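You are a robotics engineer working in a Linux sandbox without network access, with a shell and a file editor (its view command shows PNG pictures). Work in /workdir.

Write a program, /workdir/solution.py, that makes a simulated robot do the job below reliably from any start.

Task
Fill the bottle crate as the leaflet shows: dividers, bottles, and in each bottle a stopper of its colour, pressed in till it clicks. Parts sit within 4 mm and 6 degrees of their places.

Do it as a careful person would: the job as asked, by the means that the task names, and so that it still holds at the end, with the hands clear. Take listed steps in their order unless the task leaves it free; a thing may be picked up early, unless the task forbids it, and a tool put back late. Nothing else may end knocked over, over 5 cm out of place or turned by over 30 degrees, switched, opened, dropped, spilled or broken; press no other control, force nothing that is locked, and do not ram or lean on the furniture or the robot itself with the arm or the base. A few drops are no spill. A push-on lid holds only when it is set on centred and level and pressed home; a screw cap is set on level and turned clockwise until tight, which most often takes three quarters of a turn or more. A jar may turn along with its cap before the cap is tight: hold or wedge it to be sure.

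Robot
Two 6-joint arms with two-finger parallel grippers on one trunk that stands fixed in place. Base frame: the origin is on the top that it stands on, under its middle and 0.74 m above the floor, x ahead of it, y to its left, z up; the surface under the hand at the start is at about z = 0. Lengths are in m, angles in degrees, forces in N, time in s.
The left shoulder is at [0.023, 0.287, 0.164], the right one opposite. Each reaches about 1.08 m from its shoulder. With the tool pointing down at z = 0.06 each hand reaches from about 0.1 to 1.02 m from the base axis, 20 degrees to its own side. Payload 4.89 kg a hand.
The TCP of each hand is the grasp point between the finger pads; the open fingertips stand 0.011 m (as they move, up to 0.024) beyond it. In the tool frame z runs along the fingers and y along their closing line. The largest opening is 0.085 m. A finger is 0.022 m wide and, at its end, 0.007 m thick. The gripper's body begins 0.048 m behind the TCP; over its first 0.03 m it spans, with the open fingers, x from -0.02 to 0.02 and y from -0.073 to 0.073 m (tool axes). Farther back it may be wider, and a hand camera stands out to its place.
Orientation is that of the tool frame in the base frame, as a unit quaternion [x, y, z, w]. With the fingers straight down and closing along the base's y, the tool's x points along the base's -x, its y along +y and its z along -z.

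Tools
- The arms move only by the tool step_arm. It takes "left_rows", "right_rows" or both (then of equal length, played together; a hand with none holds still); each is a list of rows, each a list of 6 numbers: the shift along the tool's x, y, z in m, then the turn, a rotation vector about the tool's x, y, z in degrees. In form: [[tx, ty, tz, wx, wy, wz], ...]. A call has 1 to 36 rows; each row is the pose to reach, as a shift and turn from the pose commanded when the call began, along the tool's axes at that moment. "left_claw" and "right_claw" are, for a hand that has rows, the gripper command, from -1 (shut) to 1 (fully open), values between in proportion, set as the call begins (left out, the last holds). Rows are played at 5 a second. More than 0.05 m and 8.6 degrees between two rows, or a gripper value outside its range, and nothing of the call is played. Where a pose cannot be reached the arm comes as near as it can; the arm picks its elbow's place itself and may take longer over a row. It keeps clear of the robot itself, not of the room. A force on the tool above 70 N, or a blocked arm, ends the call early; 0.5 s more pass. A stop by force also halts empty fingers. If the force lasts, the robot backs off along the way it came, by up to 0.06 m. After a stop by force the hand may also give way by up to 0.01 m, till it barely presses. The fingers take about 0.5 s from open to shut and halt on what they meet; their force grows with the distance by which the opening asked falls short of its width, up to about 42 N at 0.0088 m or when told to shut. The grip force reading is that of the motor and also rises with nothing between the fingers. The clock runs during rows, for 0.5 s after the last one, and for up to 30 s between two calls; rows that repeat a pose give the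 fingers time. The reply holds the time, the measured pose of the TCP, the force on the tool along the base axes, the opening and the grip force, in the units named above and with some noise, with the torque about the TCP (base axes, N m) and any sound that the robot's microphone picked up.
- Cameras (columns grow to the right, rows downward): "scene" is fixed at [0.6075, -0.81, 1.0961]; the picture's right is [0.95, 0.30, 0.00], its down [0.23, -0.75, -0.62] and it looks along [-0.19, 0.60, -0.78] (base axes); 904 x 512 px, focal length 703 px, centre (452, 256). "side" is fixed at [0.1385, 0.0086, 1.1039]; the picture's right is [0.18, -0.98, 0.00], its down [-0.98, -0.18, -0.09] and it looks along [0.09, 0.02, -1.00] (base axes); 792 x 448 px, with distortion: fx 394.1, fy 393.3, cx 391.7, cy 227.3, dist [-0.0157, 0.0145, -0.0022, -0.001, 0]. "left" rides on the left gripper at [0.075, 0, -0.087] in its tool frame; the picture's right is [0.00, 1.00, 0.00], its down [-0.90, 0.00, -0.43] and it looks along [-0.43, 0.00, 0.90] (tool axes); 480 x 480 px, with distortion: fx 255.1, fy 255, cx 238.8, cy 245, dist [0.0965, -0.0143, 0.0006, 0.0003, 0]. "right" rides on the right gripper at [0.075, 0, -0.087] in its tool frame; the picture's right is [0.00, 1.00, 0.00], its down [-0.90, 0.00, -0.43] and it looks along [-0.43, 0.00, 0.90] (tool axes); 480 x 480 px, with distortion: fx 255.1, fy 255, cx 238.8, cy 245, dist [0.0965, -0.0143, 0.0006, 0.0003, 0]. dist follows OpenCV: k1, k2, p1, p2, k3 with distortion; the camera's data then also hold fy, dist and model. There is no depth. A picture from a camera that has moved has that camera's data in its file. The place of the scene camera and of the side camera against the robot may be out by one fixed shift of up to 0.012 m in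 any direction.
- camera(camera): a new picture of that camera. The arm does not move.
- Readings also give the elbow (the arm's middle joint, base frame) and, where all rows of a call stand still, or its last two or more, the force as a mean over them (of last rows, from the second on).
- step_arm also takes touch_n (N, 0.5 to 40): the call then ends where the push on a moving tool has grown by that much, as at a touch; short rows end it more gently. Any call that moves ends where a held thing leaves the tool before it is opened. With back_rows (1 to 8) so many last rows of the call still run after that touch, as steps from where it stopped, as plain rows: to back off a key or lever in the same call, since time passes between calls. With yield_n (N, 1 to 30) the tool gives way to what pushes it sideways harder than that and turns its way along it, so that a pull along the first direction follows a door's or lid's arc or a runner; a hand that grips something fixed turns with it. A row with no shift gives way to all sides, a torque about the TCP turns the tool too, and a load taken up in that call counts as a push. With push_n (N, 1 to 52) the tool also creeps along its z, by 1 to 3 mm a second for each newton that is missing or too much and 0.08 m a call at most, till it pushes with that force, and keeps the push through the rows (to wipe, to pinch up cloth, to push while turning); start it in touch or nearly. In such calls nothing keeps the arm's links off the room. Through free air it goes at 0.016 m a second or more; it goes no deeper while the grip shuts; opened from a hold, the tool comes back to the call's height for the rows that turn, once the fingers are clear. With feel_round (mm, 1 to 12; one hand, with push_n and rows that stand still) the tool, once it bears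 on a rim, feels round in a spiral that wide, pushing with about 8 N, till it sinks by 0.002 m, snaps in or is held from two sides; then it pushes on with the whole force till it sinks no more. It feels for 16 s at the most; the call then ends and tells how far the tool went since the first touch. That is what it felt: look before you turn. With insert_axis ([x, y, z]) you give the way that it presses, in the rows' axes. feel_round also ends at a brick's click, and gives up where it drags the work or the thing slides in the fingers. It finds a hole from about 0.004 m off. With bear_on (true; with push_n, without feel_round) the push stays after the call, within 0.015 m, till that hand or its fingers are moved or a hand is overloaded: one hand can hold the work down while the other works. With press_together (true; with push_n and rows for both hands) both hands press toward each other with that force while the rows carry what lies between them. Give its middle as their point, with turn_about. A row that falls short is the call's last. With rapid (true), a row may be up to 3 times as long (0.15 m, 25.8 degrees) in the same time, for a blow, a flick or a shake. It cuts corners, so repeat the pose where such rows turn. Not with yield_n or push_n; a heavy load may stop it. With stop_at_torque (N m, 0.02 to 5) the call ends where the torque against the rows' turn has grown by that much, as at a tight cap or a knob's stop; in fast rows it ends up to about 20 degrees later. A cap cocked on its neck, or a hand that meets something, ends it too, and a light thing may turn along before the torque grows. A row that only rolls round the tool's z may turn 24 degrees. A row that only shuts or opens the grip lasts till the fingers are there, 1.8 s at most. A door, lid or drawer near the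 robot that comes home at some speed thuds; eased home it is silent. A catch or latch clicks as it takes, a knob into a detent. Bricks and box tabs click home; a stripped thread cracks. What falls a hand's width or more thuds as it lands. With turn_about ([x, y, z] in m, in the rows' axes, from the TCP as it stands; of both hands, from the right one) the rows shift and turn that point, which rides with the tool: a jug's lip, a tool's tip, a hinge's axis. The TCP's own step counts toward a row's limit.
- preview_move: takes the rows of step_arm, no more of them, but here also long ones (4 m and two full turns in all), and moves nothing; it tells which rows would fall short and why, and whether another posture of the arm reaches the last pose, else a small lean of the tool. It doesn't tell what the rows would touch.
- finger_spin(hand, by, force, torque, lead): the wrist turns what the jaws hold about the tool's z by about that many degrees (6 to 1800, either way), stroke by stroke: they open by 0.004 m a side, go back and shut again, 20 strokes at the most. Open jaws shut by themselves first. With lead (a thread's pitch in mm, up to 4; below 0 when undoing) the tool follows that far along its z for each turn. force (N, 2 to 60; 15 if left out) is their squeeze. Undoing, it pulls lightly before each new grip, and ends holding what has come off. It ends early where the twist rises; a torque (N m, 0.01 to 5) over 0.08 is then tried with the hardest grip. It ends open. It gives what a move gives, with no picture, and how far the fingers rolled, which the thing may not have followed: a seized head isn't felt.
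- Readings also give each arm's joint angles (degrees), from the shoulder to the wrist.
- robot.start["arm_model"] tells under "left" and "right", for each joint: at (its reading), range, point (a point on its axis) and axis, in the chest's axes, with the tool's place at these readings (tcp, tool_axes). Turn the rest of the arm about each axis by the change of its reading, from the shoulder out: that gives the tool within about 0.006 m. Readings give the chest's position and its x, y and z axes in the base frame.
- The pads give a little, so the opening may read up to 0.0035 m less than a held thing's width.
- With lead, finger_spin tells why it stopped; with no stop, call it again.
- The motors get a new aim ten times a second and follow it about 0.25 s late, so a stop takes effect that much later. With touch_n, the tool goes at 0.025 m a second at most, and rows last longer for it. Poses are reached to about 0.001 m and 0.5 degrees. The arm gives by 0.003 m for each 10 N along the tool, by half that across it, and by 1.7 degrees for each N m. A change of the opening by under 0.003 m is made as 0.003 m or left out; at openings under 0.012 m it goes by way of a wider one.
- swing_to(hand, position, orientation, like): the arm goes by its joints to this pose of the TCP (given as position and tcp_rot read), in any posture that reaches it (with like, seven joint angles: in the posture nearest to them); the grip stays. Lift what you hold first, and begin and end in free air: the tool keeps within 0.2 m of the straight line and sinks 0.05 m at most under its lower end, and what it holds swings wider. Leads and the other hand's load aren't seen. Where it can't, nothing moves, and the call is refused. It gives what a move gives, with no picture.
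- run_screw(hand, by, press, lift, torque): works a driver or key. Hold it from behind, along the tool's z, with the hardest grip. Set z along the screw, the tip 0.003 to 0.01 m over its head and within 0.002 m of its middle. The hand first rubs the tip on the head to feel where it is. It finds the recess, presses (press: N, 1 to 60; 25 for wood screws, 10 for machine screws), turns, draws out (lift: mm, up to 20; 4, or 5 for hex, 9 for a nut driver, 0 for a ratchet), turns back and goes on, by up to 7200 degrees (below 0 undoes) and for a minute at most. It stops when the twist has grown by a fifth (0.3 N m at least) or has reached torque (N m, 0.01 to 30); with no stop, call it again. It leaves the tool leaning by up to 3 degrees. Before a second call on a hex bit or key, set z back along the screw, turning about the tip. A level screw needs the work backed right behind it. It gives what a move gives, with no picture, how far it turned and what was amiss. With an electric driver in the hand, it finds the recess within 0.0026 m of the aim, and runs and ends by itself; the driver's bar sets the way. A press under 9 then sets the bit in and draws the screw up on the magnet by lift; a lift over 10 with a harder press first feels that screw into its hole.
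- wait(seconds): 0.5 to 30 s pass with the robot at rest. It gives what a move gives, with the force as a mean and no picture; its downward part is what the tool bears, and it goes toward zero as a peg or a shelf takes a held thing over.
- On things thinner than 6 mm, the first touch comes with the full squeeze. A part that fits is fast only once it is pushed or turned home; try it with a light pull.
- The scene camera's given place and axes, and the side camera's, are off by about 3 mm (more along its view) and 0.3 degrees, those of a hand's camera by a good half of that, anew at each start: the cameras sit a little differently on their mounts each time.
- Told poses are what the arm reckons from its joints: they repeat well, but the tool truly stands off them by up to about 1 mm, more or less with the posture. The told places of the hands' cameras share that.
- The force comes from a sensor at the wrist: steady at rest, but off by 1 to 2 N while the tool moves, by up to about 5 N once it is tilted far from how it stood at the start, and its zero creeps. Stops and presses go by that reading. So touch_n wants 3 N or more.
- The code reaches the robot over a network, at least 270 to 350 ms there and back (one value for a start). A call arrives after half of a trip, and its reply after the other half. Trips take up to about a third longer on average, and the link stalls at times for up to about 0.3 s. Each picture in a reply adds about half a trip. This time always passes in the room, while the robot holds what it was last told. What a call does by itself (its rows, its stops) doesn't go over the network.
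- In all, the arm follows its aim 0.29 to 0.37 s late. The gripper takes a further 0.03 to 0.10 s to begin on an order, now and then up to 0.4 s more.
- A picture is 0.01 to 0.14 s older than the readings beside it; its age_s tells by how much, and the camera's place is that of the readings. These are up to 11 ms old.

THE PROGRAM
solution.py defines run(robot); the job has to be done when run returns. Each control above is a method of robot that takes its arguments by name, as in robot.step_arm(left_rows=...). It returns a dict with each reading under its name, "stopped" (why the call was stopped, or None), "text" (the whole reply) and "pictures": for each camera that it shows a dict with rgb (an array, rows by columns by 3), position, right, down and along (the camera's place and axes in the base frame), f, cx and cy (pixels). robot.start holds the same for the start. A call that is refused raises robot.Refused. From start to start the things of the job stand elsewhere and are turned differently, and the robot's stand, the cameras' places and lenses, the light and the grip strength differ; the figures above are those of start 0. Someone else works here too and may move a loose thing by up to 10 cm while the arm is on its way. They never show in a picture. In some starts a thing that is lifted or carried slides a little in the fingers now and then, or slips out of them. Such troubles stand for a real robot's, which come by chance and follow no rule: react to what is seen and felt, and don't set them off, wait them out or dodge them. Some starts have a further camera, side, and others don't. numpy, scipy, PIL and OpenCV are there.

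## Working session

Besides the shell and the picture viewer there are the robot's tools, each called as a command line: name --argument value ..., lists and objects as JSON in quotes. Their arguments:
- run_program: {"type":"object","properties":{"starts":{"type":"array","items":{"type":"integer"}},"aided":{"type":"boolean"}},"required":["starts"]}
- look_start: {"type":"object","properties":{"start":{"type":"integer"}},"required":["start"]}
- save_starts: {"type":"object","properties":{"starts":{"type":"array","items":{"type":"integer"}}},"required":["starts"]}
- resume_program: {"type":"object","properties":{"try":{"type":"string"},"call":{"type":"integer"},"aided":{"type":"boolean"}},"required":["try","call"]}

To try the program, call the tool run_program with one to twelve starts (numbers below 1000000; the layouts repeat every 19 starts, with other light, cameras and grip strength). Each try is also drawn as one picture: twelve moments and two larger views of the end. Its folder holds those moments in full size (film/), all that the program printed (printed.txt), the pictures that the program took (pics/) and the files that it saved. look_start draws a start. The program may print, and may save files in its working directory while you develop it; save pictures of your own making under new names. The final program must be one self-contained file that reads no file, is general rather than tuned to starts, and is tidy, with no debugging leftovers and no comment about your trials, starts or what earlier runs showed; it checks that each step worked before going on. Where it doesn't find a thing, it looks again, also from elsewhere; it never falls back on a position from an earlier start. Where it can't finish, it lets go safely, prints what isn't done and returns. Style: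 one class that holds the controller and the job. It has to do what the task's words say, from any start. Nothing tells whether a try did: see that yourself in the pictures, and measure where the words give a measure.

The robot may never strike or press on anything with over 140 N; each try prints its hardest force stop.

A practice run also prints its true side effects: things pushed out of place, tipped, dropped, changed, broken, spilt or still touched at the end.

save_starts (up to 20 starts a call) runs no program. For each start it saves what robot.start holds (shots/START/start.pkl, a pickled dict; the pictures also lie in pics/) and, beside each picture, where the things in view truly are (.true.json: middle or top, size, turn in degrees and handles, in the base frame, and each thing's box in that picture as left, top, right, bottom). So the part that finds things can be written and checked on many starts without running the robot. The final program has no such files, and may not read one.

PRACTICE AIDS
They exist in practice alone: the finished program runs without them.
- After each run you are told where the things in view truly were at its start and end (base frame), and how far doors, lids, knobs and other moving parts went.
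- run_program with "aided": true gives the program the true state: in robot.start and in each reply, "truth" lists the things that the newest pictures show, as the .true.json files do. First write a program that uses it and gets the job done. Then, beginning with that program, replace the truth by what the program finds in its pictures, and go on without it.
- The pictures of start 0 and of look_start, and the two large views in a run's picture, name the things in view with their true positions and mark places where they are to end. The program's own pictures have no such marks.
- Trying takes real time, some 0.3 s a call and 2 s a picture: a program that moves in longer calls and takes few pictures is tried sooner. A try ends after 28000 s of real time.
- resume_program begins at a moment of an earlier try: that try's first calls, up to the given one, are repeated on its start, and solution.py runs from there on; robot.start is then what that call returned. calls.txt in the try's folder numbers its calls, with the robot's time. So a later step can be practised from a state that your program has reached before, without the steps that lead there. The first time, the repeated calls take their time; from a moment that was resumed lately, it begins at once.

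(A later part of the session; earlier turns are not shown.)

run_program --starts '[81,82,83,84,85,86]' --aided true

```text
start 81: the program ran to its end; ended at 765 s after 346 calls; force stops 0; side effects: none; picture: runs/045_start81/film.png
truly, at the start (base frame, m): slotted divider middle [0.486, -0.009, 0.044], turned -11.0 degrees; slotted divider middle [0.476, -0.064, 0.044], turned -11.0 degrees; cream liqueur bottle middle [0.364, 0.39, 0.075], turned 64.0 degrees; cream liqueur bottle middle [0.354, 0.579, 0.075], turned 93.0 degrees; red liqueur bottle middle [0.505, 0.426, 0.075], turned 169.0 degrees; red liqueur bottle middle [0.207, 0.612, 0.075], turned 30.0 degrees; green liqueur bottle middle [0.327, 0.483, 0.075], turned 71.0 degrees; green liqueur bottle middle [0.446, 0.547, 0.075], turned 138.0 degrees; cream stopper middle [0.196, -0.125, 0.015], turned -36.0 degrees; cream stopper middle [0.144, 0.158, 0.015], turned 93.0 degrees; red stopper middle [0.483, -0.167, 0.015], turned -87.0 degrees; red stopper middle [0.236, 0.202, 0.015], turned -153.0 degrees; green stopper middle [0.484, 0.121, 0.015], turned 5.0 degrees; green stopper middle [0.35, 0.041, 0.015], turned 24.0 degrees; bottle crate middle [0.36, 0.19, 0.035], turned -90.0 degrees; divider rack middle [0.481, -0.036, 0.013], turned -11.0 degrees
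truly, at the end (base frame, m): slotted divider middle [0.365, 0.22, 0.04], turned 0.0 degrees; slotted divider middle [0.365, 0.158, 0.04], turned 0.0 degrees; cream liqueur bottle middle [0.397, 0.253, 0.083], turned 32.0 degrees; cream liqueur bottle middle [0.336, 0.249, 0.083], turned 41.0 degrees; red liqueur bottle middle [0.397, 0.189, 0.083], turned -164.0 degrees; red liqueur bottle middle [0.335, 0.19, 0.083], turned -80.0 degrees; green liqueur bottle middle [0.335, 0.127, 0.083], turned -3.0 degrees; green liqueur bottle middle [0.398, 0.126, 0.083], turned 80.0 degrees; cream stopper middle [0.397, 0.253, 0.159], turned -8.0 degrees; cream stopper middle [0.336, 0.249, 0.159], turned 114.0 degrees; red stopper middle [0.397, 0.189, 0.159], turned -45.0 degrees; red stopper middle [0.335, 0.19, 0.159], turned 168.0 degrees; green stopper middle [0.335, 0.127, 0.159], turned 1.0 degrees; green stopper middle [0.398, 0.126, 0.159], turned -12.0 degrees; stopper block middle [0.314, -0.085, 0.01], turned -90.0 degrees; bottle crate middle [0.365, 0.189, 0.035], turned -90.0 degrees

start 82: the program ran to its end; ended at 762 s after 353 calls; force stops 0; side effects: none; picture: runs/045_start82/film.png
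truly, at the start (base frame, m): slotted divider middle [0.469, -0.242, 0.044], turned -1.0 degrees; slotted divider middle [0.468, -0.298, 0.044], turned -1.0 degrees; cream liqueur bottle middle [0.451, 0.023, 0.075], turned 23.0 degrees; cream liqueur bottle middle [0.364, 0.107, 0.075], turned 115.0 degrees; red liqueur bottle middle [0.257, 0.2, 0.075], turned -90.0 degrees; red liqueur bottle middle [0.425, 0.304, 0.075], turned 136.0 degrees; green liqueur bottle middle [0.218, 0.279, 0.075], turned 162.0 degrees; green liqueur bottle middle [0.155, -0.034, 0.075], turned 8.0 degrees; cream stopper middle [0.218, -0.504, 0.015], turned 51.0 degrees; cream stopper middle [0.46, -0.051, 0.015], turned -83.0 degrees; red stopper middle [0.399, -0.396, 0.015], turned -75.0 degrees; red stopper middle [0.111, -0.278, 0.015], turned 30.0 degrees; green stopper middle [0.084, -0.182, 0.015], turned -126.0 degrees; green stopper middle [0.364, -0.325, 0.015], turned -129.0 degrees; leaflet middle [0.608, 0.127, 0.133], turned -88.0 degrees; divider rack middle [0.468, -0.27, 0.013], turned -1.0 degrees
truly, at the end (base frame, m): slotted divider middle [0.309, -0.091, 0.04], turned 0.0 degrees; slotted divider middle [0.309, -0.029, 0.04], turned 0.0 degrees; cream liqueur bottle middle [0.34, 0.003, 0.083], turned 22.0 degrees; cream liqueur bottle middle [0.278, 0.002, 0.083], turned 109.0 degrees; red liqueur bottle middle [0.34, -0.061, 0.083], turned -150.0 degrees; red liqueur bottle middle [0.278, -0.061, 0.083], turned 127.0 degrees; green liqueur bottle middle [0.277, -0.122, 0.083], turned 130.0 degrees; green liqueur bottle middle [0.34, -0.123, 0.083], turned -17.0 degrees; cream stopper middle [0.278, 0.002, 0.159], turned 46.0 degrees; cream stopper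 middle [0.34, 0.003, 0.159], turned -69.0 degrees; red stopper middle [0.34, -0.061, 0.159], turned -52.0 degrees; red stopper middle [0.278, -0.061, 0.159], turned -33.0 degrees; green stopper middle [0.34, -0.123, 0.159], turned -103.0 degrees; green stopper middle [0.277, -0.122, 0.159], turned -77.0 degrees; bottle crate middle [0.309, -0.06, 0.035], turned -90.0 degrees

start 83: the program ran to its end; ended at 696 s after 326 calls; force stops 0; side effects: none; picture: runs/045_start83/film.png
truly, at the start (base frame, m): slotted divider middle [0.487, -0.328, 0.044], turned -17.0 degrees; slotted divider middle [0.47, -0.382, 0.044], turned -17.0 degrees; cream liqueur bottle middle [0.378, 0.211, 0.075], turned -17.0 degrees; cream liqueur bottle middle [0.098, 0.083, 0.075], turned 113.0 degrees; red liqueur bottle middle [0.185, 0.053, 0.075], turned -30.0 degrees; red liqueur bottle middle [0.412, 0.052, 0.075], turned -105.0 degrees; green liqueur bottle middle [0.495, 0.024, 0.075], turned -174.0 degrees; green liqueur bottle middle [0.263, 0.26, 0.075], turned 98.0 degrees; cream stopper middle [0.459, -0.457, 0.015], turned -138.0 degrees; cream stopper middle [0.485, -0.201, 0.015], turned 116.0 degrees; red stopper middle [0.336, -0.25, 0.015], turned 125.0 degrees; red stopper middle [0.447, -0.257, 0.015], turned 34.0 degrees; green stopper middle [0.155, -0.138, 0.015], turned -14.0 degrees; green stopper middle [0.265, -0.256, 0.015], turned 58.0 degrees; leaflet middle [0.661, 0.035, 0.133], turned -94.0 degrees; divider rack middle [0.478, -0.355, 0.013], turned -17.0 degrees
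truly, at the end (base frame, m): slotted divider middle [0.359, -0.142, 0.04], turned 0.0 degrees; slotted divider middle [0.359, -0.08, 0.04], turned 0.0 degrees; cream liqueur bottle middle [0.328, -0.05, 0.083], turned -36.0 degrees; cream liqueur bottle middle [0.392, -0.048, 0.083], turned 73.0 degrees; red liqueur bottle middle [0.329, -0.111, 0.083], turned -59.0 degrees; red liqueur bottle middle [0.39, -0.111, 0.083], turned -90.0 degrees; green liqueur bottle middle [0.39, -0.172, 0.083], turned -163.0 degrees; green liqueur bottle middle [0.329, -0.173, 0.083], turned 59.0 degrees; cream stopper middle [0.392, -0.048, 0.159], turned -81.0 degrees; cream stopper middle [0.328, -0.05, 0.159], turned 147.0 degrees; red stopper middle [0.329, -0.111, 0.159], turned 150.0 degrees; red stopper middle [0.39, -0.111, 0.159], turned 67.0 degrees; green stopper middle [0.39, -0.172, 0.159], turned 14.0 degrees; green stopper middle [0.329, -0.173, 0.159], turned 75.0 degrees; bottle crate middle [0.359, -0.11, 0.035], turned -90.0 degrees

start 84: the program ran to its end; ended at 834 s after 385 calls; force stops 0; side effects: none; picture: runs/045_start84/film.png
truly, at the start (base frame, m): slotted divider middle [0.498, -0.196, 0.044], turned -2.0 degrees; slotted divider middle [0.496, -0.252, 0.044], turned -2.0 degrees; cream liqueur bottle middle [0.225, 0.37, 0.075], turned -14.0 degrees; cream liqueur bottle middle [0.288, 0.224, 0.075], turned -92.0 degrees; red liqueur bottle middle [0.521, 0.171, 0.075], turned 83.0 degrees; red liqueur bottle middle [0.501, -0.102, 0.075], turned -32.0 degrees; green liqueur bottle middle [0.213, 0.149, 0.075], turned -115.0 degrees; green liqueur bottle middle [0.424, 0.494, 0.075], turned -165.0 degrees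; cream stopper middle [0.226, -0.397, 0.015], turned 91.0 degrees; cream stopper middle [0.138, -0.233, 0.015], turned 110.0 degrees; red stopper middle [0.534, -0.32, 0.015], turned -111.0 degrees; red stopper middle [0.191, -0.091, 0.015], turned 67.0 degrees; green stopper middle [0.048, -0.192, 0.015], turned -46.0 degrees; green stopper middle [0.25, -0.143, 0.015], turned 24.0 degrees; leaflet middle [0.661, 0.143, 0.133], turned -90.0 degrees; bottle crate middle [0.36, -0.01, 0.035], turned -90.0 degrees
truly, at the end (base frame, m): slotted divider middle [0.364, -0.04, 0.04], turned 0.0 degrees; slotted divider middle [0.364, 0.021, 0.04], turned 0.0 degrees; cream liqueur bottle middle [0.334, 0.053, 0.083], turned 8.0 degrees; cream liqueur bottle middle [0.395, 0.053, 0.083], turned -101.0 degrees; red liqueur bottle middle [0.335, -0.01, 0.083], turned 76.0 degrees; red liqueur bottle middle [0.395, -0.011, 0.083], turned -17.0 degrees; green liqueur bottle middle [0.394, -0.072, 0.083], turned -147.0 degrees; green liqueur bottle middle [0.334, -0.072, 0.083], turned 145.0 degrees; cream stopper middle [0.395, 0.053, 0.159], turned 97.0 degrees; cream stopper middle [0.334, 0.053, 0.159], turned -77.0 degrees; red stopper middle [0.335, -0.01, 0.159], turned -60.0 degrees; red stopper middle [0.395, -0.011, 0.159], turned 51.0 degrees; green stopper middle [0.394, -0.072, 0.159], turned -4.0 degrees; green stopper middle [0.334, -0.072, 0.159], turned 68.0 degrees; bottle crate middle [0.364, -0.01, 0.035], turned -90.0 degrees

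start 85: the program ran to its end; ended at 682 s after 323 calls; force stops 0; side effects: none; picture: runs/045_start85/film.png
truly, at the start (base frame, m): slotted divider middle [0.563, -0.183, 0.044], turned 29.0 degrees; slotted divider middle [0.59, -0.232, 0.044], turned 29.0 degrees; cream liqueur bottle middle [0.162, -0.15, 0.075], turned -94.0 degrees; cream liqueur bottle middle [0.459, 0.362, 0.075], turned -156.0 degrees; red liqueur bottle middle [0.267, 0.269, 0.075], turned -49.0 degrees; red liqueur bottle middle [0.434, 0.247, 0.075], turned -76.0 degrees; green liqueur bottle middle [0.424, 0.17, 0.075], turned -179.0 degrees; green liqueur bottle middle [0.191, -0.043, 0.075], turned 130.0 degrees; cream stopper middle [0.404, -0.161, 0.015], turned 113.0 degrees; cream stopper middle [0.282, -0.16, 0.015], turned -46.0 degrees; red stopper middle [0.489, -0.329, 0.015], turned -101.0 degrees; red stopper middle [0.112, -0.309, 0.015], turned 157.0 degrees; green stopper middle [0.552, -0.106, 0.015], turned 106.0 degrees; green stopper middle [0.198, -0.218, 0.015], turned -14.0 degrees; leaflet middle [0.631, 0.19, 0.133], turned -86.0 degrees; divider rack middle [0.576, -0.207, 0.013], turned 29.0 degrees
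truly, at the end (base frame, m): slotted divider middle [0.36, 0.02, 0.04], turned 0.0 degrees; slotted divider middle [0.36, -0.042, 0.04], turned 0.0 degrees; cream liqueur bottle middle [0.39, 0.052, 0.083], turned -61.0 degrees; cream liqueur bottle middle [0.328, 0.052, 0.083], turned 150.0 degrees; red liqueur bottle middle [0.329, -0.008, 0.083], turned -75.0 degrees; red liqueur bottle middle [0.39, -0.01, 0.083], turned -66.0 degrees; green liqueur bottle middle [0.329, -0.071, 0.083], turned 141.0 degrees; green liqueur bottle middle [0.39, -0.071, 0.083], turned 145.0 degrees; cream stopper middle [0.328, 0.052, 0.159], turned 54.0 degrees; cream stopper middle [0.39, 0.052, 0.159], turned -11.0 degrees; red stopper middle [0.39, -0.01, 0.159], turned -85.0 degrees; red stopper middle [0.329, -0.008, 0.159], turned -173.0 degrees; green stopper middle [0.39, -0.071, 0.159], turned 35.0 degrees; green stopper middle [0.329, -0.071, 0.159], turned 1.0 degrees; bottle crate middle [0.359, -0.01, 0.035], turned -90.0 degrees

start 86: the program ran to its end; ended at 771 s after 370 calls; force stops 0; side effects: none; picture: runs/045_start86/film.png
truly, at the start (base frame, m): slotted divider middle [0.563, -0.244, 0.044], turned 13.0 degrees; slotted divider middle [0.576, -0.298, 0.044], turned 13.0 degrees; cream liqueur bottle middle [0.229, -0.024, 0.075], turned 110.0 degrees; cream liqueur bottle middle [0.382, 0.252, 0.075], turned 94.0 degrees; red liqueur bottle middle [0.228, 0.247, 0.075], turned -38.0 degrees; red liqueur bottle middle [0.499, 0.069, 0.075], turned -14.0 degrees; green liqueur bottle middle [0.254, 0.332, 0.075], turned 105.0 degrees; green liqueur bottle middle [0.337, 0.056, 0.075], turned -89.0 degrees; cream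 stopper middle [0.449, -0.283, 0.015], turned -73.0 degrees; cream stopper middle [0.21, -0.387, 0.015], turned -159.0 degrees; red stopper middle [0.462, -0.376, 0.015], turned -59.0 degrees; red stopper middle [0.485, -0.053, 0.015], turned 162.0 degrees; green stopper middle [0.328, -0.531, 0.015], turned -14.0 degrees; green stopper middle [0.229, -0.197, 0.015], turned -29.0 degrees; leaflet middle [0.658, 0.058, 0.133], turned -87.0 degrees; divider rack middle [0.57, -0.271, 0.013], turned 13.0 degrees
truly, at the end (base frame, m): slotted divider middle [0.359, -0.141, 0.04], turned 0.0 degrees; slotted divider middle [0.359, -0.079, 0.04], turned 0.0 degrees; cream liqueur bottle middle [0.39, -0.047, 0.083], turned 87.0 degrees; cream liqueur bottle middle [0.329, -0.047, 0.083], turned 74.0 degrees; red liqueur bottle middle [0.329, -0.11, 0.083], turned -75.0 degrees; red liqueur bottle middle [0.39, -0.11, 0.083], turned 13.0 degrees; green liqueur bottle middle [0.327, -0.171, 0.083], turned 55.0 degrees; green liqueur bottle middle [0.39, -0.172, 0.083], turned -96.0 degrees; cream stopper middle [0.39, -0.047, 0.159], turned -76.0 degrees; cream stopper middle [0.329, -0.047, 0.159], turned -144.0 degrees; red stopper middle [0.39, -0.11, 0.159], turned 7.0 degrees; red stopper middle [0.329, -0.11, 0.159], turned -156.0 degrees; green stopper middle [0.327, -0.171, 0.159], turned 76.0 degrees; green stopper middle [0.39, -0.172, 0.159], turned -56.0 degrees; bottle crate middle [0.359, -0.11, 0.035], turned -90.0 degrees
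```

```bash
cd /workdir && ls && cat mk && wc -l src/*.py && ./sumup 045
```

```text
__pycache__
anaprobe.py
base.py
cam.py
core.py
data.py
e1.py
e2.py
e3.py
e4.py
e5.py
e6.py
fake.py
fk
flatall
gen.py
lay.py
layouts
log.txt
mk
mont.py
pics
runs
scene.py
seg
short
shots
solution.py
solution_fk.py
src
start0
story
sub.py
sumup
t_abs.py
t_askew.py
t_cls.py
t_col.py
t_dbg.py
t_div.py
t_feat.py
t_feat2.py
t_find.py
t_fit.py
t_flat.py
t_flat2.py
t_flat3.py
t_flat4.py
t_gap.py
t_ghost.py
t_gone.py
t_in.py
t_in2.py
t_leaf.py
t_load.py
t_load2.py
t_mask.py
t_meas.py
t_meas2.py
t_one.py
t_pad.py
t_pad2.py
t_path.py
t_plot.py
t_pocket.py
t_prof.py
t_reach.py
t_rect.py
t_rel.py
t_s3.py
t_sh.py
t_share.py
t_side.py
t_slide.py
t_st.py
t_tip.py
t_tr.py
t_view.py
t_wall.py
t_wall2.py
v
#!/bin/bash
# usage: ./mk [devtail [extra]]
cd /workdir
cat src/[0-8]*.py > core.py
if [ -n "$2" ]; then cat core.py src/dev_common.py src/dev_$1_only.py src/dev_$2_tail.py > solution.py
elif [ -n "$1" ]; then cat core.py src/dev_common.py src/dev_$1_only.py > solution.py; else cat core.py src/90_run.py > solution.py; fi
python3 -m py_compile solution.py
   164 src/00_head.py
   470 src/10_arm.py
    98 src/20_view.py
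    37 src/25_colour.py
   315 src/30_find.py
   202 src/35_fit.py
   159 src/40_survey.py
   573 src/50_job.py
     4 src/90_run.py
    28 src/dev_armprobe.py
    57 src/dev_collect.py
    53 src/dev_common.py
    42 src/dev_div_only.py
    18 src/dev_drag_tail.py
    18 src/dev_drop_tail.py
    17 src/dev_dropdiv_tail.py
    10 src/dev_ext_only.py
    15 src/dev_housing_only.py
    11 src/dev_lean_tail.py
    23 src/dev_probe.py
    31 src/dev_pull_tail.py
    34 src/dev_real_only.py
    30 src/dev_selfprobe.py
    27 src/dev_shoulderprobe.py
    11 src/dev_stuck_tail.py
    12 src/dev_tilt_tail.py
    87 src/dev_truth.py
    39 src/dev_truth_only.py
  2585 total
== 045_start81 snaps 6 thuds 0 leant 0 puts 0 END t 764.9 cpu 66 The crate is filled.
      1    the bottle stopped 6 mm above its seat.
== 045_start82 snaps 6 thuds 0 leant 0 puts 0 END t 761.4 cpu 64 The crate is filled.
      1    the left arm did not get where it was sent: None.
== 045_start83 snaps 6 thuds 0 leant 0 puts 0 END t 695.6 cpu 64 The crate is filled.
== 045_start84 snaps 6 thuds 1 leant 0 puts 1 END t 833.3 cpu 82 The crate is filled.
      1    the stopper slipped out of the fingers.
== 045_start85 snaps 6 thuds 0 leant 0 puts 0 END t 681.7 cpu 66 The crate is filled.
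== 045_start86 snaps 6 thuds 0 leant 0 puts 1 END t 770.5 cpu 81 The crate is filled.
      1    the left arm did not get where it was sent: None.
      1    the stopper does not show where it should be.
      1    the stopper did not click.
```

```bash
cd /workdir && cat src/00_head.py src/10_arm.py
```

```text
"""Fills the liqueur crate as its leaflet shows: dividers, bottles, stoppers."""
import collections
import functools
import itertools
import re
from types import SimpleNamespace

import cv2
import numpy as np
from scipy import ndimage
from scipy.optimize import least_squares
from scipy.spatial.transform import Rotation


class CrateFiller:
    """Controller and job. Lengths are in m, angles in degrees, poses are 4 x 4 matrices.

    The hand cameras keep a map of the things on the table. Each part is measured from close by before
    it is taken, and again together with its seat before it goes in by touch. A step that does not work
    out raises RuntimeError; the job then looks again and retries.

    The records that are passed around:
        thing   an entry of the map: kind, colour and pose; packed once it sits in the crate, home once
                it has been pressed in, askew if it has fallen and may rest in any pose
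        view    a picture of a hand's camera, with the pose of its lens
        load    what a hand holds: the thing, the hold, and grip, the thing's pose in the tool frame
        seat    a step of the leaflet: a sort of part and its pose in the crate
        target  a pose in the base frame at which a part can be set down
        option  a short track of tool poses for one hand, with its cost
    """

    HANDS = ("left", "right")

    # The arm's links.
    SHOULDER_HEIGHT, UPPER_ARM, FOREARM = 0.164, 0.425, 0.392
    WRIST_SIDE, WRIST_LINK, WRIST_TO_TCP = 0.134, 0.1, 0.242
    ARM_FOOT, FULL_OPENING = ((0.082, 0), (0.082, 0.1)), 0.085

    # Angles of shoulder and elbow that hold the hand high over the table.
    HIGH_POSTURES = ((0, 85), (-20, 100), (-12, 70), (15, 45), (-38, 105), (-20, 50))

    # The light side face of a finger's pad in the tool frame, with the fingers fully open.
    PAD_Y, PAD_Z = (0.044, 0.0491), (-0.0268, 0.0069)

    # The parts. Round ones are given as (radius, height) from the foot up.
    CRATE = np.array([0.204, 0.142, 0.07])
    CRATE_FLOOR, CRATE_WALL, CELL_PITCH = 0.008, 0.012, 0.062
    DIVIDER = np.array([0.127, 0.006, 0.064])
    RACK = np.array([0.1, 0.096, 0.026])
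    RACK_FLOOR = 0.012
    BLOCK = np.array([0.17, 0.118, 0.02])
    LEAFLET = np.array([0.42, 0.186, 0.265])
    BOTTLE_BODY = ((0.0238, 0), (0.025, 0.003), (0.025, 0.088), (0.0244, 0.0955), (0.0222, 0.103),
                   (0.0195, 0.109), (0.0153, 0.1142))
    BOTTLE_NECK = ((0.013, 0.117), (0.0147, 0.142), (0.0142, 0.15))
    BOTTLE_MOUTH = ((0.0088, 0.15),)
    STOPPER_HEAD = ((0.015, 0.014), (0.015, 0.0278), (0.0135, 0.03))
    STOPPER_SHANK = ((0.0075, 0), (0.009, 0.002), (0.009, 0.014))
    STOPPER_LYING_TILT, STOPPER_SEAT = 62, 0.136

    # The table's brown as log(g^2 / (r b)) and log(r / b) / 2, before a camera's own cast is known.
    TABLE_TONE = (-0.14, 0.23)
    PALE = {"wood", "cream", "milk", "paper"}

    # Where a part is tried until it finds its seat, in mm: along the tool's x and y, and higher up.
    ROUND_GROOVE = ((0, 0, 0), (0, 1.3, 0), (0, -1.3, 0), (0, 0, 9), (2, 0, 0), (-2, 0, 0),
                    (0, 2.4, 0), (0, -2.4, 0))
    ROUND_MOUTH = ((0, 0, 0), (2, 0, 0), (-2, 0, 0), (0, 2, 0), (0, -2, 0), (4, 0, 0), (-4, 0, 0))

    # The leaflet's columns from left to right, which is also the order of its steps.
    COLUMNS = ("cream", "red", "green")

    # The sorts of parts, as kind and colour. There are two of each.
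    PARTS = (("divider", None), *itertools.product(("bottle", "stopper"), COLUMNS))

    # The things on the table, from the smallest up.
    KINDS = ("stopper", "divider", "bottle", "rack", "block", "crate", "leaflet")

    def __init__(self, robot):
        self.robot = robot
        self.state = robot.start
        model = robot.start["arm_model"]
        self.foot = {h: np.array(model[h]["point"][0]) * [1, 1, 0] for h in self.HANDS}
        self.mirror = {"left": np.array([1.0, -1, 1]), "right": np.ones(3)}
        self.joint_range = {h: np.delete(model[h]["range"], 2, axis=0).T for h in self.HANDS}
        self.aim = {h: self.measured(h) for h in self.HANDS}
        self.told_mount = {h: np.linalg.solve(self.aim[h], self.lens_pose(robot.start["pictures"][h]))
                           for h in self.HANDS}
        self.mount = dict(self.told_mount)
        self.rays = {h: self.rays_of(robot.start["pictures"][h]) for h in self.HANDS}
        self.mount_trust = dict.fromkeys(self.HANDS, 0.7)
        self.held = dict.fromkeys(self.HANDS)
        self.random = np.random.default_rng(0)
        self.things = []
        self.surveyed = False
        self.fallen = set()
        self.lost = None
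        self.crate_frame = self.pose(yaw=-90)
        self.table_tones = {h: [] for h in self.HANDS}
        self.serial = itertools.count()
        self.clicks = 0
        self.last_pose = None
        self.failed_poses = []
        self.hold_uses = collections.Counter()
        self.cells = np.stack(np.meshgrid(np.arange(0, 0.85, 0.02), np.arange(-0.8, 0.9, 0.02), [0.02],
                                          indexing="ij"), axis=-1)[:, :, 0]
        self.unseen = np.ones(self.cells.shape[:2])
        self.table_votes = np.zeros((2, *self.unseen.shape))
        self.table_edges = np.zeros((2, 2))
        self.walls = np.max([self.arm_extent(h) for h in self.HANDS], axis=0) + 0.03

    # ------------------------------------------------------------------ poses

    @staticmethod
    def pose(position=(0, 0, 0), yaw=0.0, pitch=0.0):
        """A frame turned about z by yaw, then about its own y by pitch."""
        frame = np.eye(4)
        frame[:3, :3] = Rotation.from_euler("ZY", [yaw, pitch], degrees=True).as_matrix()
        frame[:3, 3] = position
        return frame

    @classmethod
    def tool_pose(cls, position, yaw=0.0, lean=0.0):
        """The tool pointing down; with lean above 0 its fingers swing to the camera's side."""
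        return cls.pose(position, yaw, 180 + lean)

    @classmethod
    def raised(cls, frame, height):
        return cls.pose((0, 0, height)) @ frame

    @classmethod
    def backed_off(cls, frame, distance):
        return frame @ cls.pose((0, 0, -distance))

    @staticmethod
    def apply(frame, points):
        return np.asarray(points, float) @ frame[:3, :3].T + frame[:3, 3]

    @staticmethod
    def offset(start, end):
        """Shift and rotation vector that lead from one pose to another, in the first one's axes."""
        step = np.linalg.solve(start, end)
        return np.r_[step[:3, 3], Rotation.from_matrix(step[:3, :3]).as_rotvec(degrees=True)]

    @staticmethod
    def displaced(frame, offset):
        step = np.eye(4)
        step[:3, :3] = Rotation.from_rotvec(offset[3:], degrees=True).as_matrix()
        step[:3, 3] = offset[:3]
        return frame @ step

    @classmethod
    def between(cls, start, end, shares):
        offset = cls.offset(start, end)
        return np.array([cls.displaced(start, offset * share) for share in shares])

    @staticmethod
    def yaw_of(frame):
        return np.degrees(np.arctan2(-frame[0, 1], frame[1, 1]))

    @staticmethod
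    def tilt_of(frame):
        return np.degrees(np.arccos(np.clip(frame[..., 2, 2], -1, 1)))

    # ------------------------------------------------------------------ kinematics

    def joints_for(self, hand, poses):
        """Joint angles (elbow up) for a stack of tool poses; NaN where out of reach."""
        poses = np.reshape(poses, (-1, 4, 4))
        mirror = self.mirror[hand]
        tool_x, tool_z = poses[:, :3, 0] * mirror, poses[:, :3, 2] * mirror
        wrist = (poses[:, :3, 3] - self.foot[hand]) * mirror - self.WRIST_TO_TCP * tool_z
        with np.errstate(invalid="ignore"):
            pan = (np.arctan2(wrist[:, 1], wrist[:, 0])
                   - np.arcsin(self.WRIST_SIDE / np.hypot(wrist[:, 0], wrist[:, 1])))
            out = np.c_[np.cos(pan), np.sin(pan), 0 * pan]
            side = np.c_[-np.sin(pan), np.cos(pan), 0 * pan]
            link = np.cross(tool_z, side)
            link /= np.linalg.norm(link, axis=1, keepdims=True)
            end = wrist - self.WRIST_LINK * link
            far, high = np.sum(end * out, 1), end[:, 2] - self.SHOULDER_HEIGHT
            upper, fore = self.UPPER_ARM, self.FOREARM
            elbow = np.arccos((far ** 2 + high ** 2 - upper ** 2 - fore ** 2) / (2 * upper * fore))
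            lift = np.arctan2(far, high) - np.arctan2(fore * np.sin(elbow),
                                                      upper + fore * np.cos(elbow))
            bend = lift + elbow - np.arctan2(-link[:, 2], np.sum(link * out, 1))
            swing = np.arccos(np.sum(tool_z * side, 1))
            roll = np.arctan2(np.sum(tool_x * np.cross(link, tool_z), 1), -np.sum(tool_x * link, 1))
            joints = np.degrees(np.c_[pan, lift, elbow, bend, swing, roll])
            low, high = self.joint_range[hand]
            usable = np.all((joints > low + 3) & (joints < high - 3), axis=1)
            usable &= (np.abs(joints[:, 2] - 80) < 68) & (np.abs(joints[:, 4] - 90) < 68)
        joints[~usable] = np.nan
        return joints

    def skeleton(self, hand, joints):
        """Tool poses, and the links as (start, end, radius), for a stack of joint angles."""
        pan, lift, elbow, bend, swing, roll = np.radians(np.reshape(joints, (-1, 6))).T[..., None]
        mirror, up = self.mirror[hand], np.array([0, 0, 1.0])
        out = np.c_[np.cos(pan), np.sin(pan), 0 * pan] * mirror
        side = np.c_[-np.sin(pan), np.cos(pan), 0 * pan] * mirror
        foot = self.foot[hand] + 0 * out
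        shoulder = foot + self.SHOULDER_HEIGHT * up
        knee = shoulder + self.UPPER_ARM * (np.sin(lift) * out + np.cos(lift) * up)
        end = knee + self.FOREARM * (np.sin(lift + elbow) * out + np.cos(lift + elbow) * up)
        pitch = lift + elbow - bend
        link = np.cos(pitch) * out - np.sin(pitch) * up
        below = -np.sin(pitch) * out - np.cos(pitch) * up
        tool_z = np.sin(swing) * below + np.cos(swing) * side
        across = np.sin(swing) * side - np.cos(swing) * below
        tool_x = np.sin(roll) * across - np.cos(roll) * link
        corner = end + self.WRIST_SIDE * side
        wrist = corner + self.WRIST_LINK * link
        poses = np.tile(np.eye(4), (len(out), 1, 1))
        poses[:, :3] = np.stack([tool_x, np.cross(tool_z, tool_x), tool_z,
                                 wrist + self.WRIST_TO_TCP * tool_z], axis=2)
        links = [(foot + 0.03 * up, shoulder, 0.068),
                 (shoulder, shoulder + 0.138 * side, 0.082),
                 (shoulder + 0.138 * side, knee + 0.138 * side, 0.055),
                 (knee + 0.02 * side, knee + 0.15 * side, 0.064),
                 (knee + 0.007 * side, end + 0.007 * side, 0.069),
                 (end, corner, 0.047),
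                 (corner - 0.02 * link, wrist, 0.047),
                 (wrist - 0.02 * tool_z, wrist + 0.1 * tool_z, 0.045)]
        return poses, links

    def measured(self, hand):
        frame = self.pose(self.state[hand + "_position"])
        frame[:3, :3] = Rotation.from_quat(self.state[hand + "_tcp_rot"]).as_matrix()
        return frame

    def joints(self, hand):
        return np.delete(self.state[hand + "_joint angles"], 2).astype(float)

    def opening(self, hand):
        return self.state[hand + "_gripper_width"]

    @staticmethod
    def fingertip(opening):
        """How far the fingertips stand beyond the TCP at this opening."""
        return 0.024 - 0.057 * (1 - np.sqrt(1 - ((opening / 2 - 0.005) / 0.057) ** 2))

    # ------------------------------------------------------------------ clearance

    @classmethod
    def gripper_spheres(cls, opening):
        """The gripper with its camera as rows of x, y, z and radius, in the tool frame."""
        tip, half = cls.fingertip(opening), opening / 2
        spheres = [(0, 0, z, 0.04) for z in (-0.105, -0.135)]
        spheres += [(0, y, -0.071, 0.024) for y in (-0.02, 0, 0.02)]
        spheres += [(0.08, y, -0.094, 0.021) for y in (-0.012, 0.012)]
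        spheres += [(-0.044, y, z, 0.02) for y in (-0.015, 0.015) for z in (-0.087, -0.108)]
        for s in (-1, 1):
            spheres += [(x, s * (half + r), tip - z, r) for x in (-0.0075, 0, 0.0075)
                        for z, r in ((0.0035, 0.004), (0.011, 0.0048), (0.02, 0.006), (0.03, 0.007))]
            spheres += [(x, s * (half + y), tip - 0.046, 0.012)
                        for x in (-0.008, 0.008) for y in (0.008, 0.021)]
            spheres += [(0, s * (half / 2 + 0.035), tip / 2 - 0.058, 0.02),
                        (0, s * 0.053, -0.085, 0.02)]
        return np.array(spheres)

    @staticmethod
    def part_spheres(thing):
        """A part as spheres in its own frame."""
        if thing.kind == "bottle":
            return np.array([(0, 0, z, 0.025) for z in (0.025, 0.05, 0.07, 0.09)]
                            + [(x, y, 0.008, 0.008) for x in (-0.012, 0.012) for y in (-0.012, 0.012)]
                            + [(0, 0, 0.137, 0.016)])
        if thing.kind == "stopper":
            return np.array([(0, 0, 0.009, 0.009), (0, 0, 0.02, 0.015)])
        return np.array([(x, 0, z, 0.004) for x in np.linspace(-0.06, 0.06, 7)
                         for z in (0.004, 0.032, 0.06)])

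    def solids_of(self, thing):
        """A thing as rounded boxes: (frame, half sizes, radius)."""
        def box(size):
            return [(thing.pose @ self.pose((0, 0, size[2] / 2)), size / 2, 0)]

        def rod(low, high, radius):
            return thing.pose @ self.pose((0, 0, (low + high) / 2)), (0, 0, (high - low) / 2), radius

        if thing.kind == "bottle":
            return [rod(0.015, 0.09, 0.026), rod(0.11, 0.144, 0.016)]
        if thing.kind == "stopper":
            return [rod(0.009, 0.015, 0.009),
                    (thing.pose @ self.pose((0, 0, 0.022)), (0.005, 0.005, 0), 0.0105)]
        if thing.kind == "leaflet":
            length, depth, height = self.LEAFLET
            slope = self.pose((0, 0, height / 2), 90, -np.degrees(np.arctan2(height, depth)))
            return [(thing.pose @ slope, (np.hypot(depth, height) / 2, length / 2, 0), 0.004),
                    (thing.pose @ self.pose((0, depth / 4, 0.06)), (length / 2, depth / 4, 0.06), 0)]
        return box({"crate": self.CRATE, "divider": self.DIVIDER,
                    "rack": self.RACK, "block": self.BLOCK}[thing.kind])

    def fixed_solids(self):
        """The mast between the two arms: its foot, its plate, its leaning rod and its head."""
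        return [(self.pose((0, 0, 0.02)), (0.02, 0.02, 0.03), 0.035),
                (self.pose((-0.02, 0, 0.1)), (0.092, 0.03, 0.017), 0.003),
                (self.pose((-0.107, 0, 0.55), 0, -13.4), (0, 0, 0.47), 0.028),
                (self.pose((-0.13, 0, 0.9)), (0, 0, 0.2), 0.12)]

    def arm_spheres(self, hand, joints, opening, load=None):
        """Spheres that cover the links and those that cover gripper and load, and the links."""
        poses, links = self.skeleton(hand, joints)
< truncated lines 305-362 >
...ii = spheres[..., :3], spheres[..., 3]
        gaps = [np.min(self.walls - centres[..., :2] - radii[..., None], axis=(1, 2)),
                np.min(centres[..., 2] - radii, axis=1) + 0.008]
        gaps.append(np.min(self.room_at(centres, (*ignore, load and load.thing)) - radii, axis=1))
        front = np.concatenate([body[:, -8:], tool], axis=1)
        gaps += [self.gap_to_link(front, *link) - 0.016 for link in links[:3]]
        gaps += [self.gap_to_link(tool, start, end, 0.051) for start, end, _ in links[4:6]]
        second = self.other(hand)
        frames, far_links = self.skeleton(second, self.joints(second) if other is True or other is None
                                          else other)
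        tcp, axis = frames[:, :3, 3], frames[:, :3, 2]
        far_links.append((tcp - 0.03 * axis, tcp - 0.09 * axis, 0.1))
        if self.held[second]:
            far_links.append((tcp, (frames @ self.held[second].grip)[:, :3, 3], 0.035))
        gaps += [self.gap_to_link(spheres, *link) - 0.012
                 for link in far_links[:1 if other is None else None]]
        result[usable] = np.min(gaps, axis=0)
        return result

    def can_swing(self, hand, pans, load=None):
        """Which of these angles the shoulder gets to without sweeping through a tall thing."""
        every = np.arange(-180, 181)
        start, end, radius = self.skeleton(hand, every[:, None] * np.eye(6)[0])[1][1]
        room = self.room_at(np.linspace(start, end, 8), [load and load.thing]).min(axis=0) - radius
        now = self.joints(hand)[0]
        blocked = every[room < min(0.006, np.interp(now, every, room) - 0.001)]
        low, high = max(blocked[blocked < now], default=-180), min(blocked[blocked > now], default=180)
        return (pans > low) & (pans < high)

    def other(self, hand):
        return self.HANDS[1 - self.HANDS.index(hand)]

    # ------------------------------------------------------------------ paths

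    @staticmethod
    def joint_line(start, end, step=2.0):
        span = np.max(np.abs(end - start) * [1, 1, 1, 0.5, 0.5, 0.25])
        return np.linspace(start, end, int(span / step) + 2)

    def find_path(self, hand, start, goal, **scene):
        """Corners of a free path in joint space, or None. A bottle stays upright on it."""
        load = scene.get("load")
        ends = self.clearance(hand, [start, goal], **scene)
        if ends[1] < 0:
            return None
        needs = np.minimum(ends - 0.002, 0.02)

        def free(a, b):
            line = self.joint_line(a, b)
            poses = self.skeleton(hand, line)[0]
            usable = np.all(np.abs(self.joints_for(hand, poses) - line) < 1, axis=1)
            if not usable[-1] or not usable[np.argmax(usable):].all():
                return False
            if load is not None and load.thing.kind == "bottle":
                tilts = self.tilt_of(poses @ load.grip)
                if tilts.max() > max(10, tilts[0] + 1, tilts[-1] + 1):
                    return False
            away = np.linalg.norm(poses[:, None, :3, 3] - tips, axis=2)
            wanted = np.minimum(0.02, np.min(needs + 0.1 * np.maximum(away - 0.03, 0), axis=1))
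            return np.all(self.clearance(hand, line, **scene) >= wanted)

        first, last = self.skeleton(hand, [start, goal])[0]
        tips = np.array([first[:3, 3], last[:3, 3]])
        if free(start, goal):
            return [start, goal]
        for height in np.arange(max(tips[:, 2]), 0.5, 0.035):
            a, b = self.joints_for(hand, [self.raised(p, height - p[2, 3]) for p in (first, last)])
            if not np.isnan(a + b).any() and free(a, b) and free(start, a) and free(b, goal):
                return [start, a, b, goal]
        trees = [[[start]], [[goal]]]
        for _ in range(250):
            via = self.random_posture(hand, start, goal)
            if self.clearance(hand, via, **scene)[0] < 0.02:
                continue
            joined = []
            for tree in trees:
                nearest = sorted(tree, key=lambda path: np.abs(path[-1] - via)[:3].sum())[:2]
                branch = next((path for path in [tree[0]] + nearest[:len(tree) - 1]
                               if free(path[-1], via)), None)
                if branch is not None:
                    tree.append(branch + [via])
                    joined.append(branch)
            if len(joined) == 2:
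                return joined[0] + [via] + joined[1][::-1]
        return None

    def random_posture(self, hand, start, goal):
        """A posture near one of the two given ones, or a high one between them."""
        share = np.clip(self.random.uniform(-0.5, 1.5), 0, 1)
        near = start + share * (goal - start)
        via = near + self.random.normal(size=6) * [20, 15, 20, 0, 0, 40] * self.random.uniform(0.2, 1.3)
        if self.random.uniform() < 0.4:
            via[1:3] = self.random.choice(self.HIGH_POSTURES)
        low, high = self.joint_range[hand]
        via = np.clip(via, low + 4, high - 4)
        via[3] += via[1] + via[2] - near[1] - near[2]
        return via

    # ------------------------------------------------------------------ moving

    def play(self, hand, poses, opening=None, **options):
        """Moves the tool through the poses, one a row. Returns why it stopped, or None."""
        stopped = None
        while len(poses) and not stopped:
            rows = np.array([self.offset(self.aim[hand], pose) for pose in poses[:36]])
            count = np.argmax(np.r_[np.linalg.norm(rows[:, 3:], axis=1) > 170, True])
            part, poses = poses[:count], poses[count:]
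            call = {hand + "_rows": rows[:count].tolist()}
            if opening is not None:
                call[hand + "_claw"] = float(np.clip(2 * opening / self.FULL_OPENING - 1, -1, 1))
            self.state = self.robot.step_arm(**call, **options)
            stopped = self.state["stopped"]
            self.clicks += bool(re.search(r"heard:.*(snap|click)", self.state["text"]))
            strayed = np.linalg.norm(self.offset(part[-1], self.measured(hand))[:3]) > 0.0025
            self.aim[hand] = self.measured(hand) if stopped or strayed else part[-1]
        load = self.held[hand]
        if load and self.opening(hand) < 0.6 * load.hold.width:
            load.thing.pose = self.aim[hand] @ load.grip
            self.lose(hand, load.thing, "slipped out of the fingers", load.place)
        return stopped

    def lose(self, hand, part, how, seat_pose=None):
        """Notes that a part has fallen, perhaps into its seat, and ends the present step."""
        self.held[hand], self.lost = None, (hand, part, seat_pose)
        self.fallen.add((part.kind, part.colour))
        self.forget(part)
        raise RuntimeError(f"the {part.kind} {how}")

    def move(self, hand, goal, stride=0.025, **options):
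        """A straight move that starts and ends gently."""
        offset = self.offset(self.aim[hand], goal)
        count = int(1.5 * max(np.linalg.norm(offset[:3]) / stride, np.linalg.norm(offset[3:]) / 8)) + 1
        t = np.arange(1, count + 1) / count
        return self.play(hand, self.between(self.aim[hand], goal, t * t * (3 - 2 * t)), **options)

    def feel(self, hand, goals, stride, touch):
        """A slow move to a pose, or through several, that ends at a touch. Returns the way left."""
        corners, poses = [self.aim[hand], *np.reshape(goals, (-1, 4, 4))], []
        for start, end in zip(corners, corners[1:]):
            count = int(np.linalg.norm(self.offset(start, end) / [1, 1, 1, 600, 600, 600]) / stride) + 1
            poses += list(self.between(start, end, np.arange(1, count + 1) / count))
        stopped = self.play(hand, poses, touch_n=touch)
        return np.linalg.norm(self.offset(self.aim[hand], corners[-1])[:3]) if stopped else 0

    def set_fingers(self, hand, opening):
        self.play(hand, [self.aim[hand]] * 3, opening)

    def accepts(self, hand, path):
        """Whether the robot's own check lets the arm go along a path."""
        line = np.concatenate([self.joint_line(a, b) for a, b in zip(path, path[1:])])
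        picks = np.unique(np.linspace(0, len(line) - 1, 36).astype(int))
        rows = np.array([self.offset(self.aim[hand], p) for p in self.skeleton(hand, line[picks])[0]])
        for before, turn in zip(rows[:, 3:], rows[1:, 3:]):
            if np.linalg.norm(turn - before) > 180:
                turn -= 360 * self.unit(turn)
        try:
            return "fall short" not in self.robot.preview_move(**{hand + "_rows": rows.tolist()})["text"]
        except self.robot.Refused:
            return False

    def follow(self, hand, path, opening=None):
        """Plays a path that is given by its corners in joint space."""
        stride = 0.03 if self.held[hand] else 0.045
        poses = []
        for start, end in zip(path, path[1:]):
            fine = self.skeleton(hand, np.linspace(start, end, 121))[0]
            shift = np.linalg.norm(np.diff(fine[:, :3, 3], axis=0), axis=1)
            turn = Rotation.from_matrix(fine[:-1, :3, :3].transpose(0, 2, 1) @ fine[1:, :3, :3])
            rows = np.r_[0, np.cumsum(np.maximum(shift / stride, np.degrees(turn.magnitude()) / 7.5))]
            if rows[-1] > 0.01:
                pace = np.r_[0.35, 0.7, np.ones(max(int(np.ceil(rows[-1] - 2.1)), 0)), 0.7, 0.35]
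                shares = np.interp(np.cumsum(pace) / pace.sum(), rows / rows[-1], np.linspace(0, 1, 121))
                poses += list(self.skeleton(hand, start + shares[:, None] * (end - start))[0])
        if not poses:
            poses = [self.aim[hand]] * (opening is not None)
        if not poses:
            return
        stopped = self.play(hand, poses, opening)
        if stopped or np.linalg.norm(self.measured(hand)[:3, 3] - poses[-1][:3, 3]) > 0.006:
            raise RuntimeError(f"the {hand} arm did not get where it was sent: {stopped}")

    def posture(self, hand):
        """The joint angles of the pose last commanded."""
        joints = self.joints_for(hand, self.aim[hand])[0]
        return self.joints(hand) if np.isnan(joints[0]) else joints

    def rest_postures(self, hand):
        """Postures with the hand high up, those nearest to the present one first."""
        now = self.posture(hand)
        postures = np.array([(pan, lift, elbow, lift + elbow, 90, np.clip(now[5], -150, 150))
                             for pan in range(-150, 121, 15)
                             for lift, elbow in self.HIGH_POSTURES])
        postures = postures[self.can_swing(hand, postures[:, 0])]
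        postures = postures[self.clearance(hand, postures, other=None) > 0.015]
        return postures[np.argsort(np.abs(postures - now)[:, :3] @ [1, 0.5, 0.25])]

    def room_for(self, hand, joints, **scene):
        """A path that takes the other arm clear of these postures, or None."""
        second = self.other(hand)
        alone = np.minimum(self.clearance(hand, joints, other=None, **scene), 0.025)

        def gaps(posture):
            return self.clearance(hand, joints, other=posture, **scene)

        def lets_pass(posture):
            return np.all(gaps(posture) >= np.minimum(alone, 0.001))

        now = self.posture(second)
        lack = np.max(alone - gaps(now))
        if lack > 0:
            postures = self.rest_postures(second)
            postures = postures[self.clearance(second, postures) > 0.015]
            lacks = np.array([np.max(alone - gaps(posture)) for posture in postures])
            for index in np.argsort(np.ceil(np.maximum(lacks, 0) / 0.005), kind="stable")[:4]:
                if lacks[index] < lack and lets_pass(postures[index]):
                    path = self.find_path(second, now, postures[index])
                    if path and self.accepts(second, path):
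                        return path
        return [now] if lets_pass(now) else None

    def rate(self, hand, tracks, **scene):
        """The cost of each track, a row of tool poses: lower with more room, infinite if blocked."""
        count, length = tracks.shape[:2]
        joints = self.joints_for(hand, tracks)
        joints[~self.can_swing(hand, joints[:, 0], scene.get("load"))] = np.nan
        gaps = self.clearance(hand, joints, other=None, **scene).reshape(count, length).min(axis=1)
        costs = (np.abs(joints[::length] - self.posture(hand)) @ [2, 1, 1, 1, 1, 1.5]) / 1000
        costs += 1.5 * np.clip(1 - gaps / 0.025, 0, 1) ** 2 + (180 - self.tilt_of(tracks[:, -1])) / 60
        for failed_hand, failed in self.failed_poses:
            alike = np.linalg.norm((tracks[:, 0] - failed)[:, :3] * [1, 1, 1, 10], axis=(1, 2)) < 0.5
            costs += alike * (failed_hand == hand)
        return np.where(gaps > 0.003, costs, np.inf)

    @staticmethod
    def option(hand, track, cost, opening=None, ignore=(), onward=None, **more):
        """Something that a hand could go and do.

        track: the tool poses that it takes. opening: that of the fingers, if it is to change.
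        ignore: the things that it may touch there. onward: the pose to which it goes afterwards.
        """
        return SimpleNamespace(hand=hand, track=track, cost=cost, opening=opening, ignore=ignore,
                               onward=track[0] if onward is None else onward, **more)

    def go_to_best(self, options):
        """Takes a hand to the start of the cheapest option's track that has a free path.

        The other arm makes room if it has to. Returns that option, or None.
        """
        effort = dict.fromkeys(self.HANDS, 0)
        for option in sorted(options, key=lambda o: o.cost):
            hand, opening, ignore = option.hand, option.opening, option.ignore
            if np.isinf(option.cost) or effort[hand] >= 48:
                continue
            start, track = self.posture(hand), self.joints_for(hand, option.track)
            scene = dict(opening=opening, load=self.held[hand])
            least_room = self.room_for(hand, np.r_[[start], track], ignore=ignore, **scene)
            alone = least_room and self.find_path(hand, start, track[0], other=None, **scene)
            effort[hand] += 8 if least_room else 1
            if not alone:
                continue
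            way = np.concatenate([*(self.joint_line(a, b, 8) for a, b in zip(alone, alone[1:])), track])
            onward = self.joints_for(hand, option.onward)[0]
            for needed in (np.r_[way, self.joint_line(track[0], onward, 8)], way, None):
                room = least_room if needed is None else self.room_for(hand, needed, ignore=ignore, **scene)
                path = room and self.find_path(hand, start, track[0], other=room[-1], **scene)
                if path:
                    self.follow(self.other(hand), room)
                    if not self.accepts(hand, [*path, track[-1]]):
                        break
                    self.last_pose = hand, option.track[0]
                    self.follow(hand, path, opening)
                    return option
        return None
```

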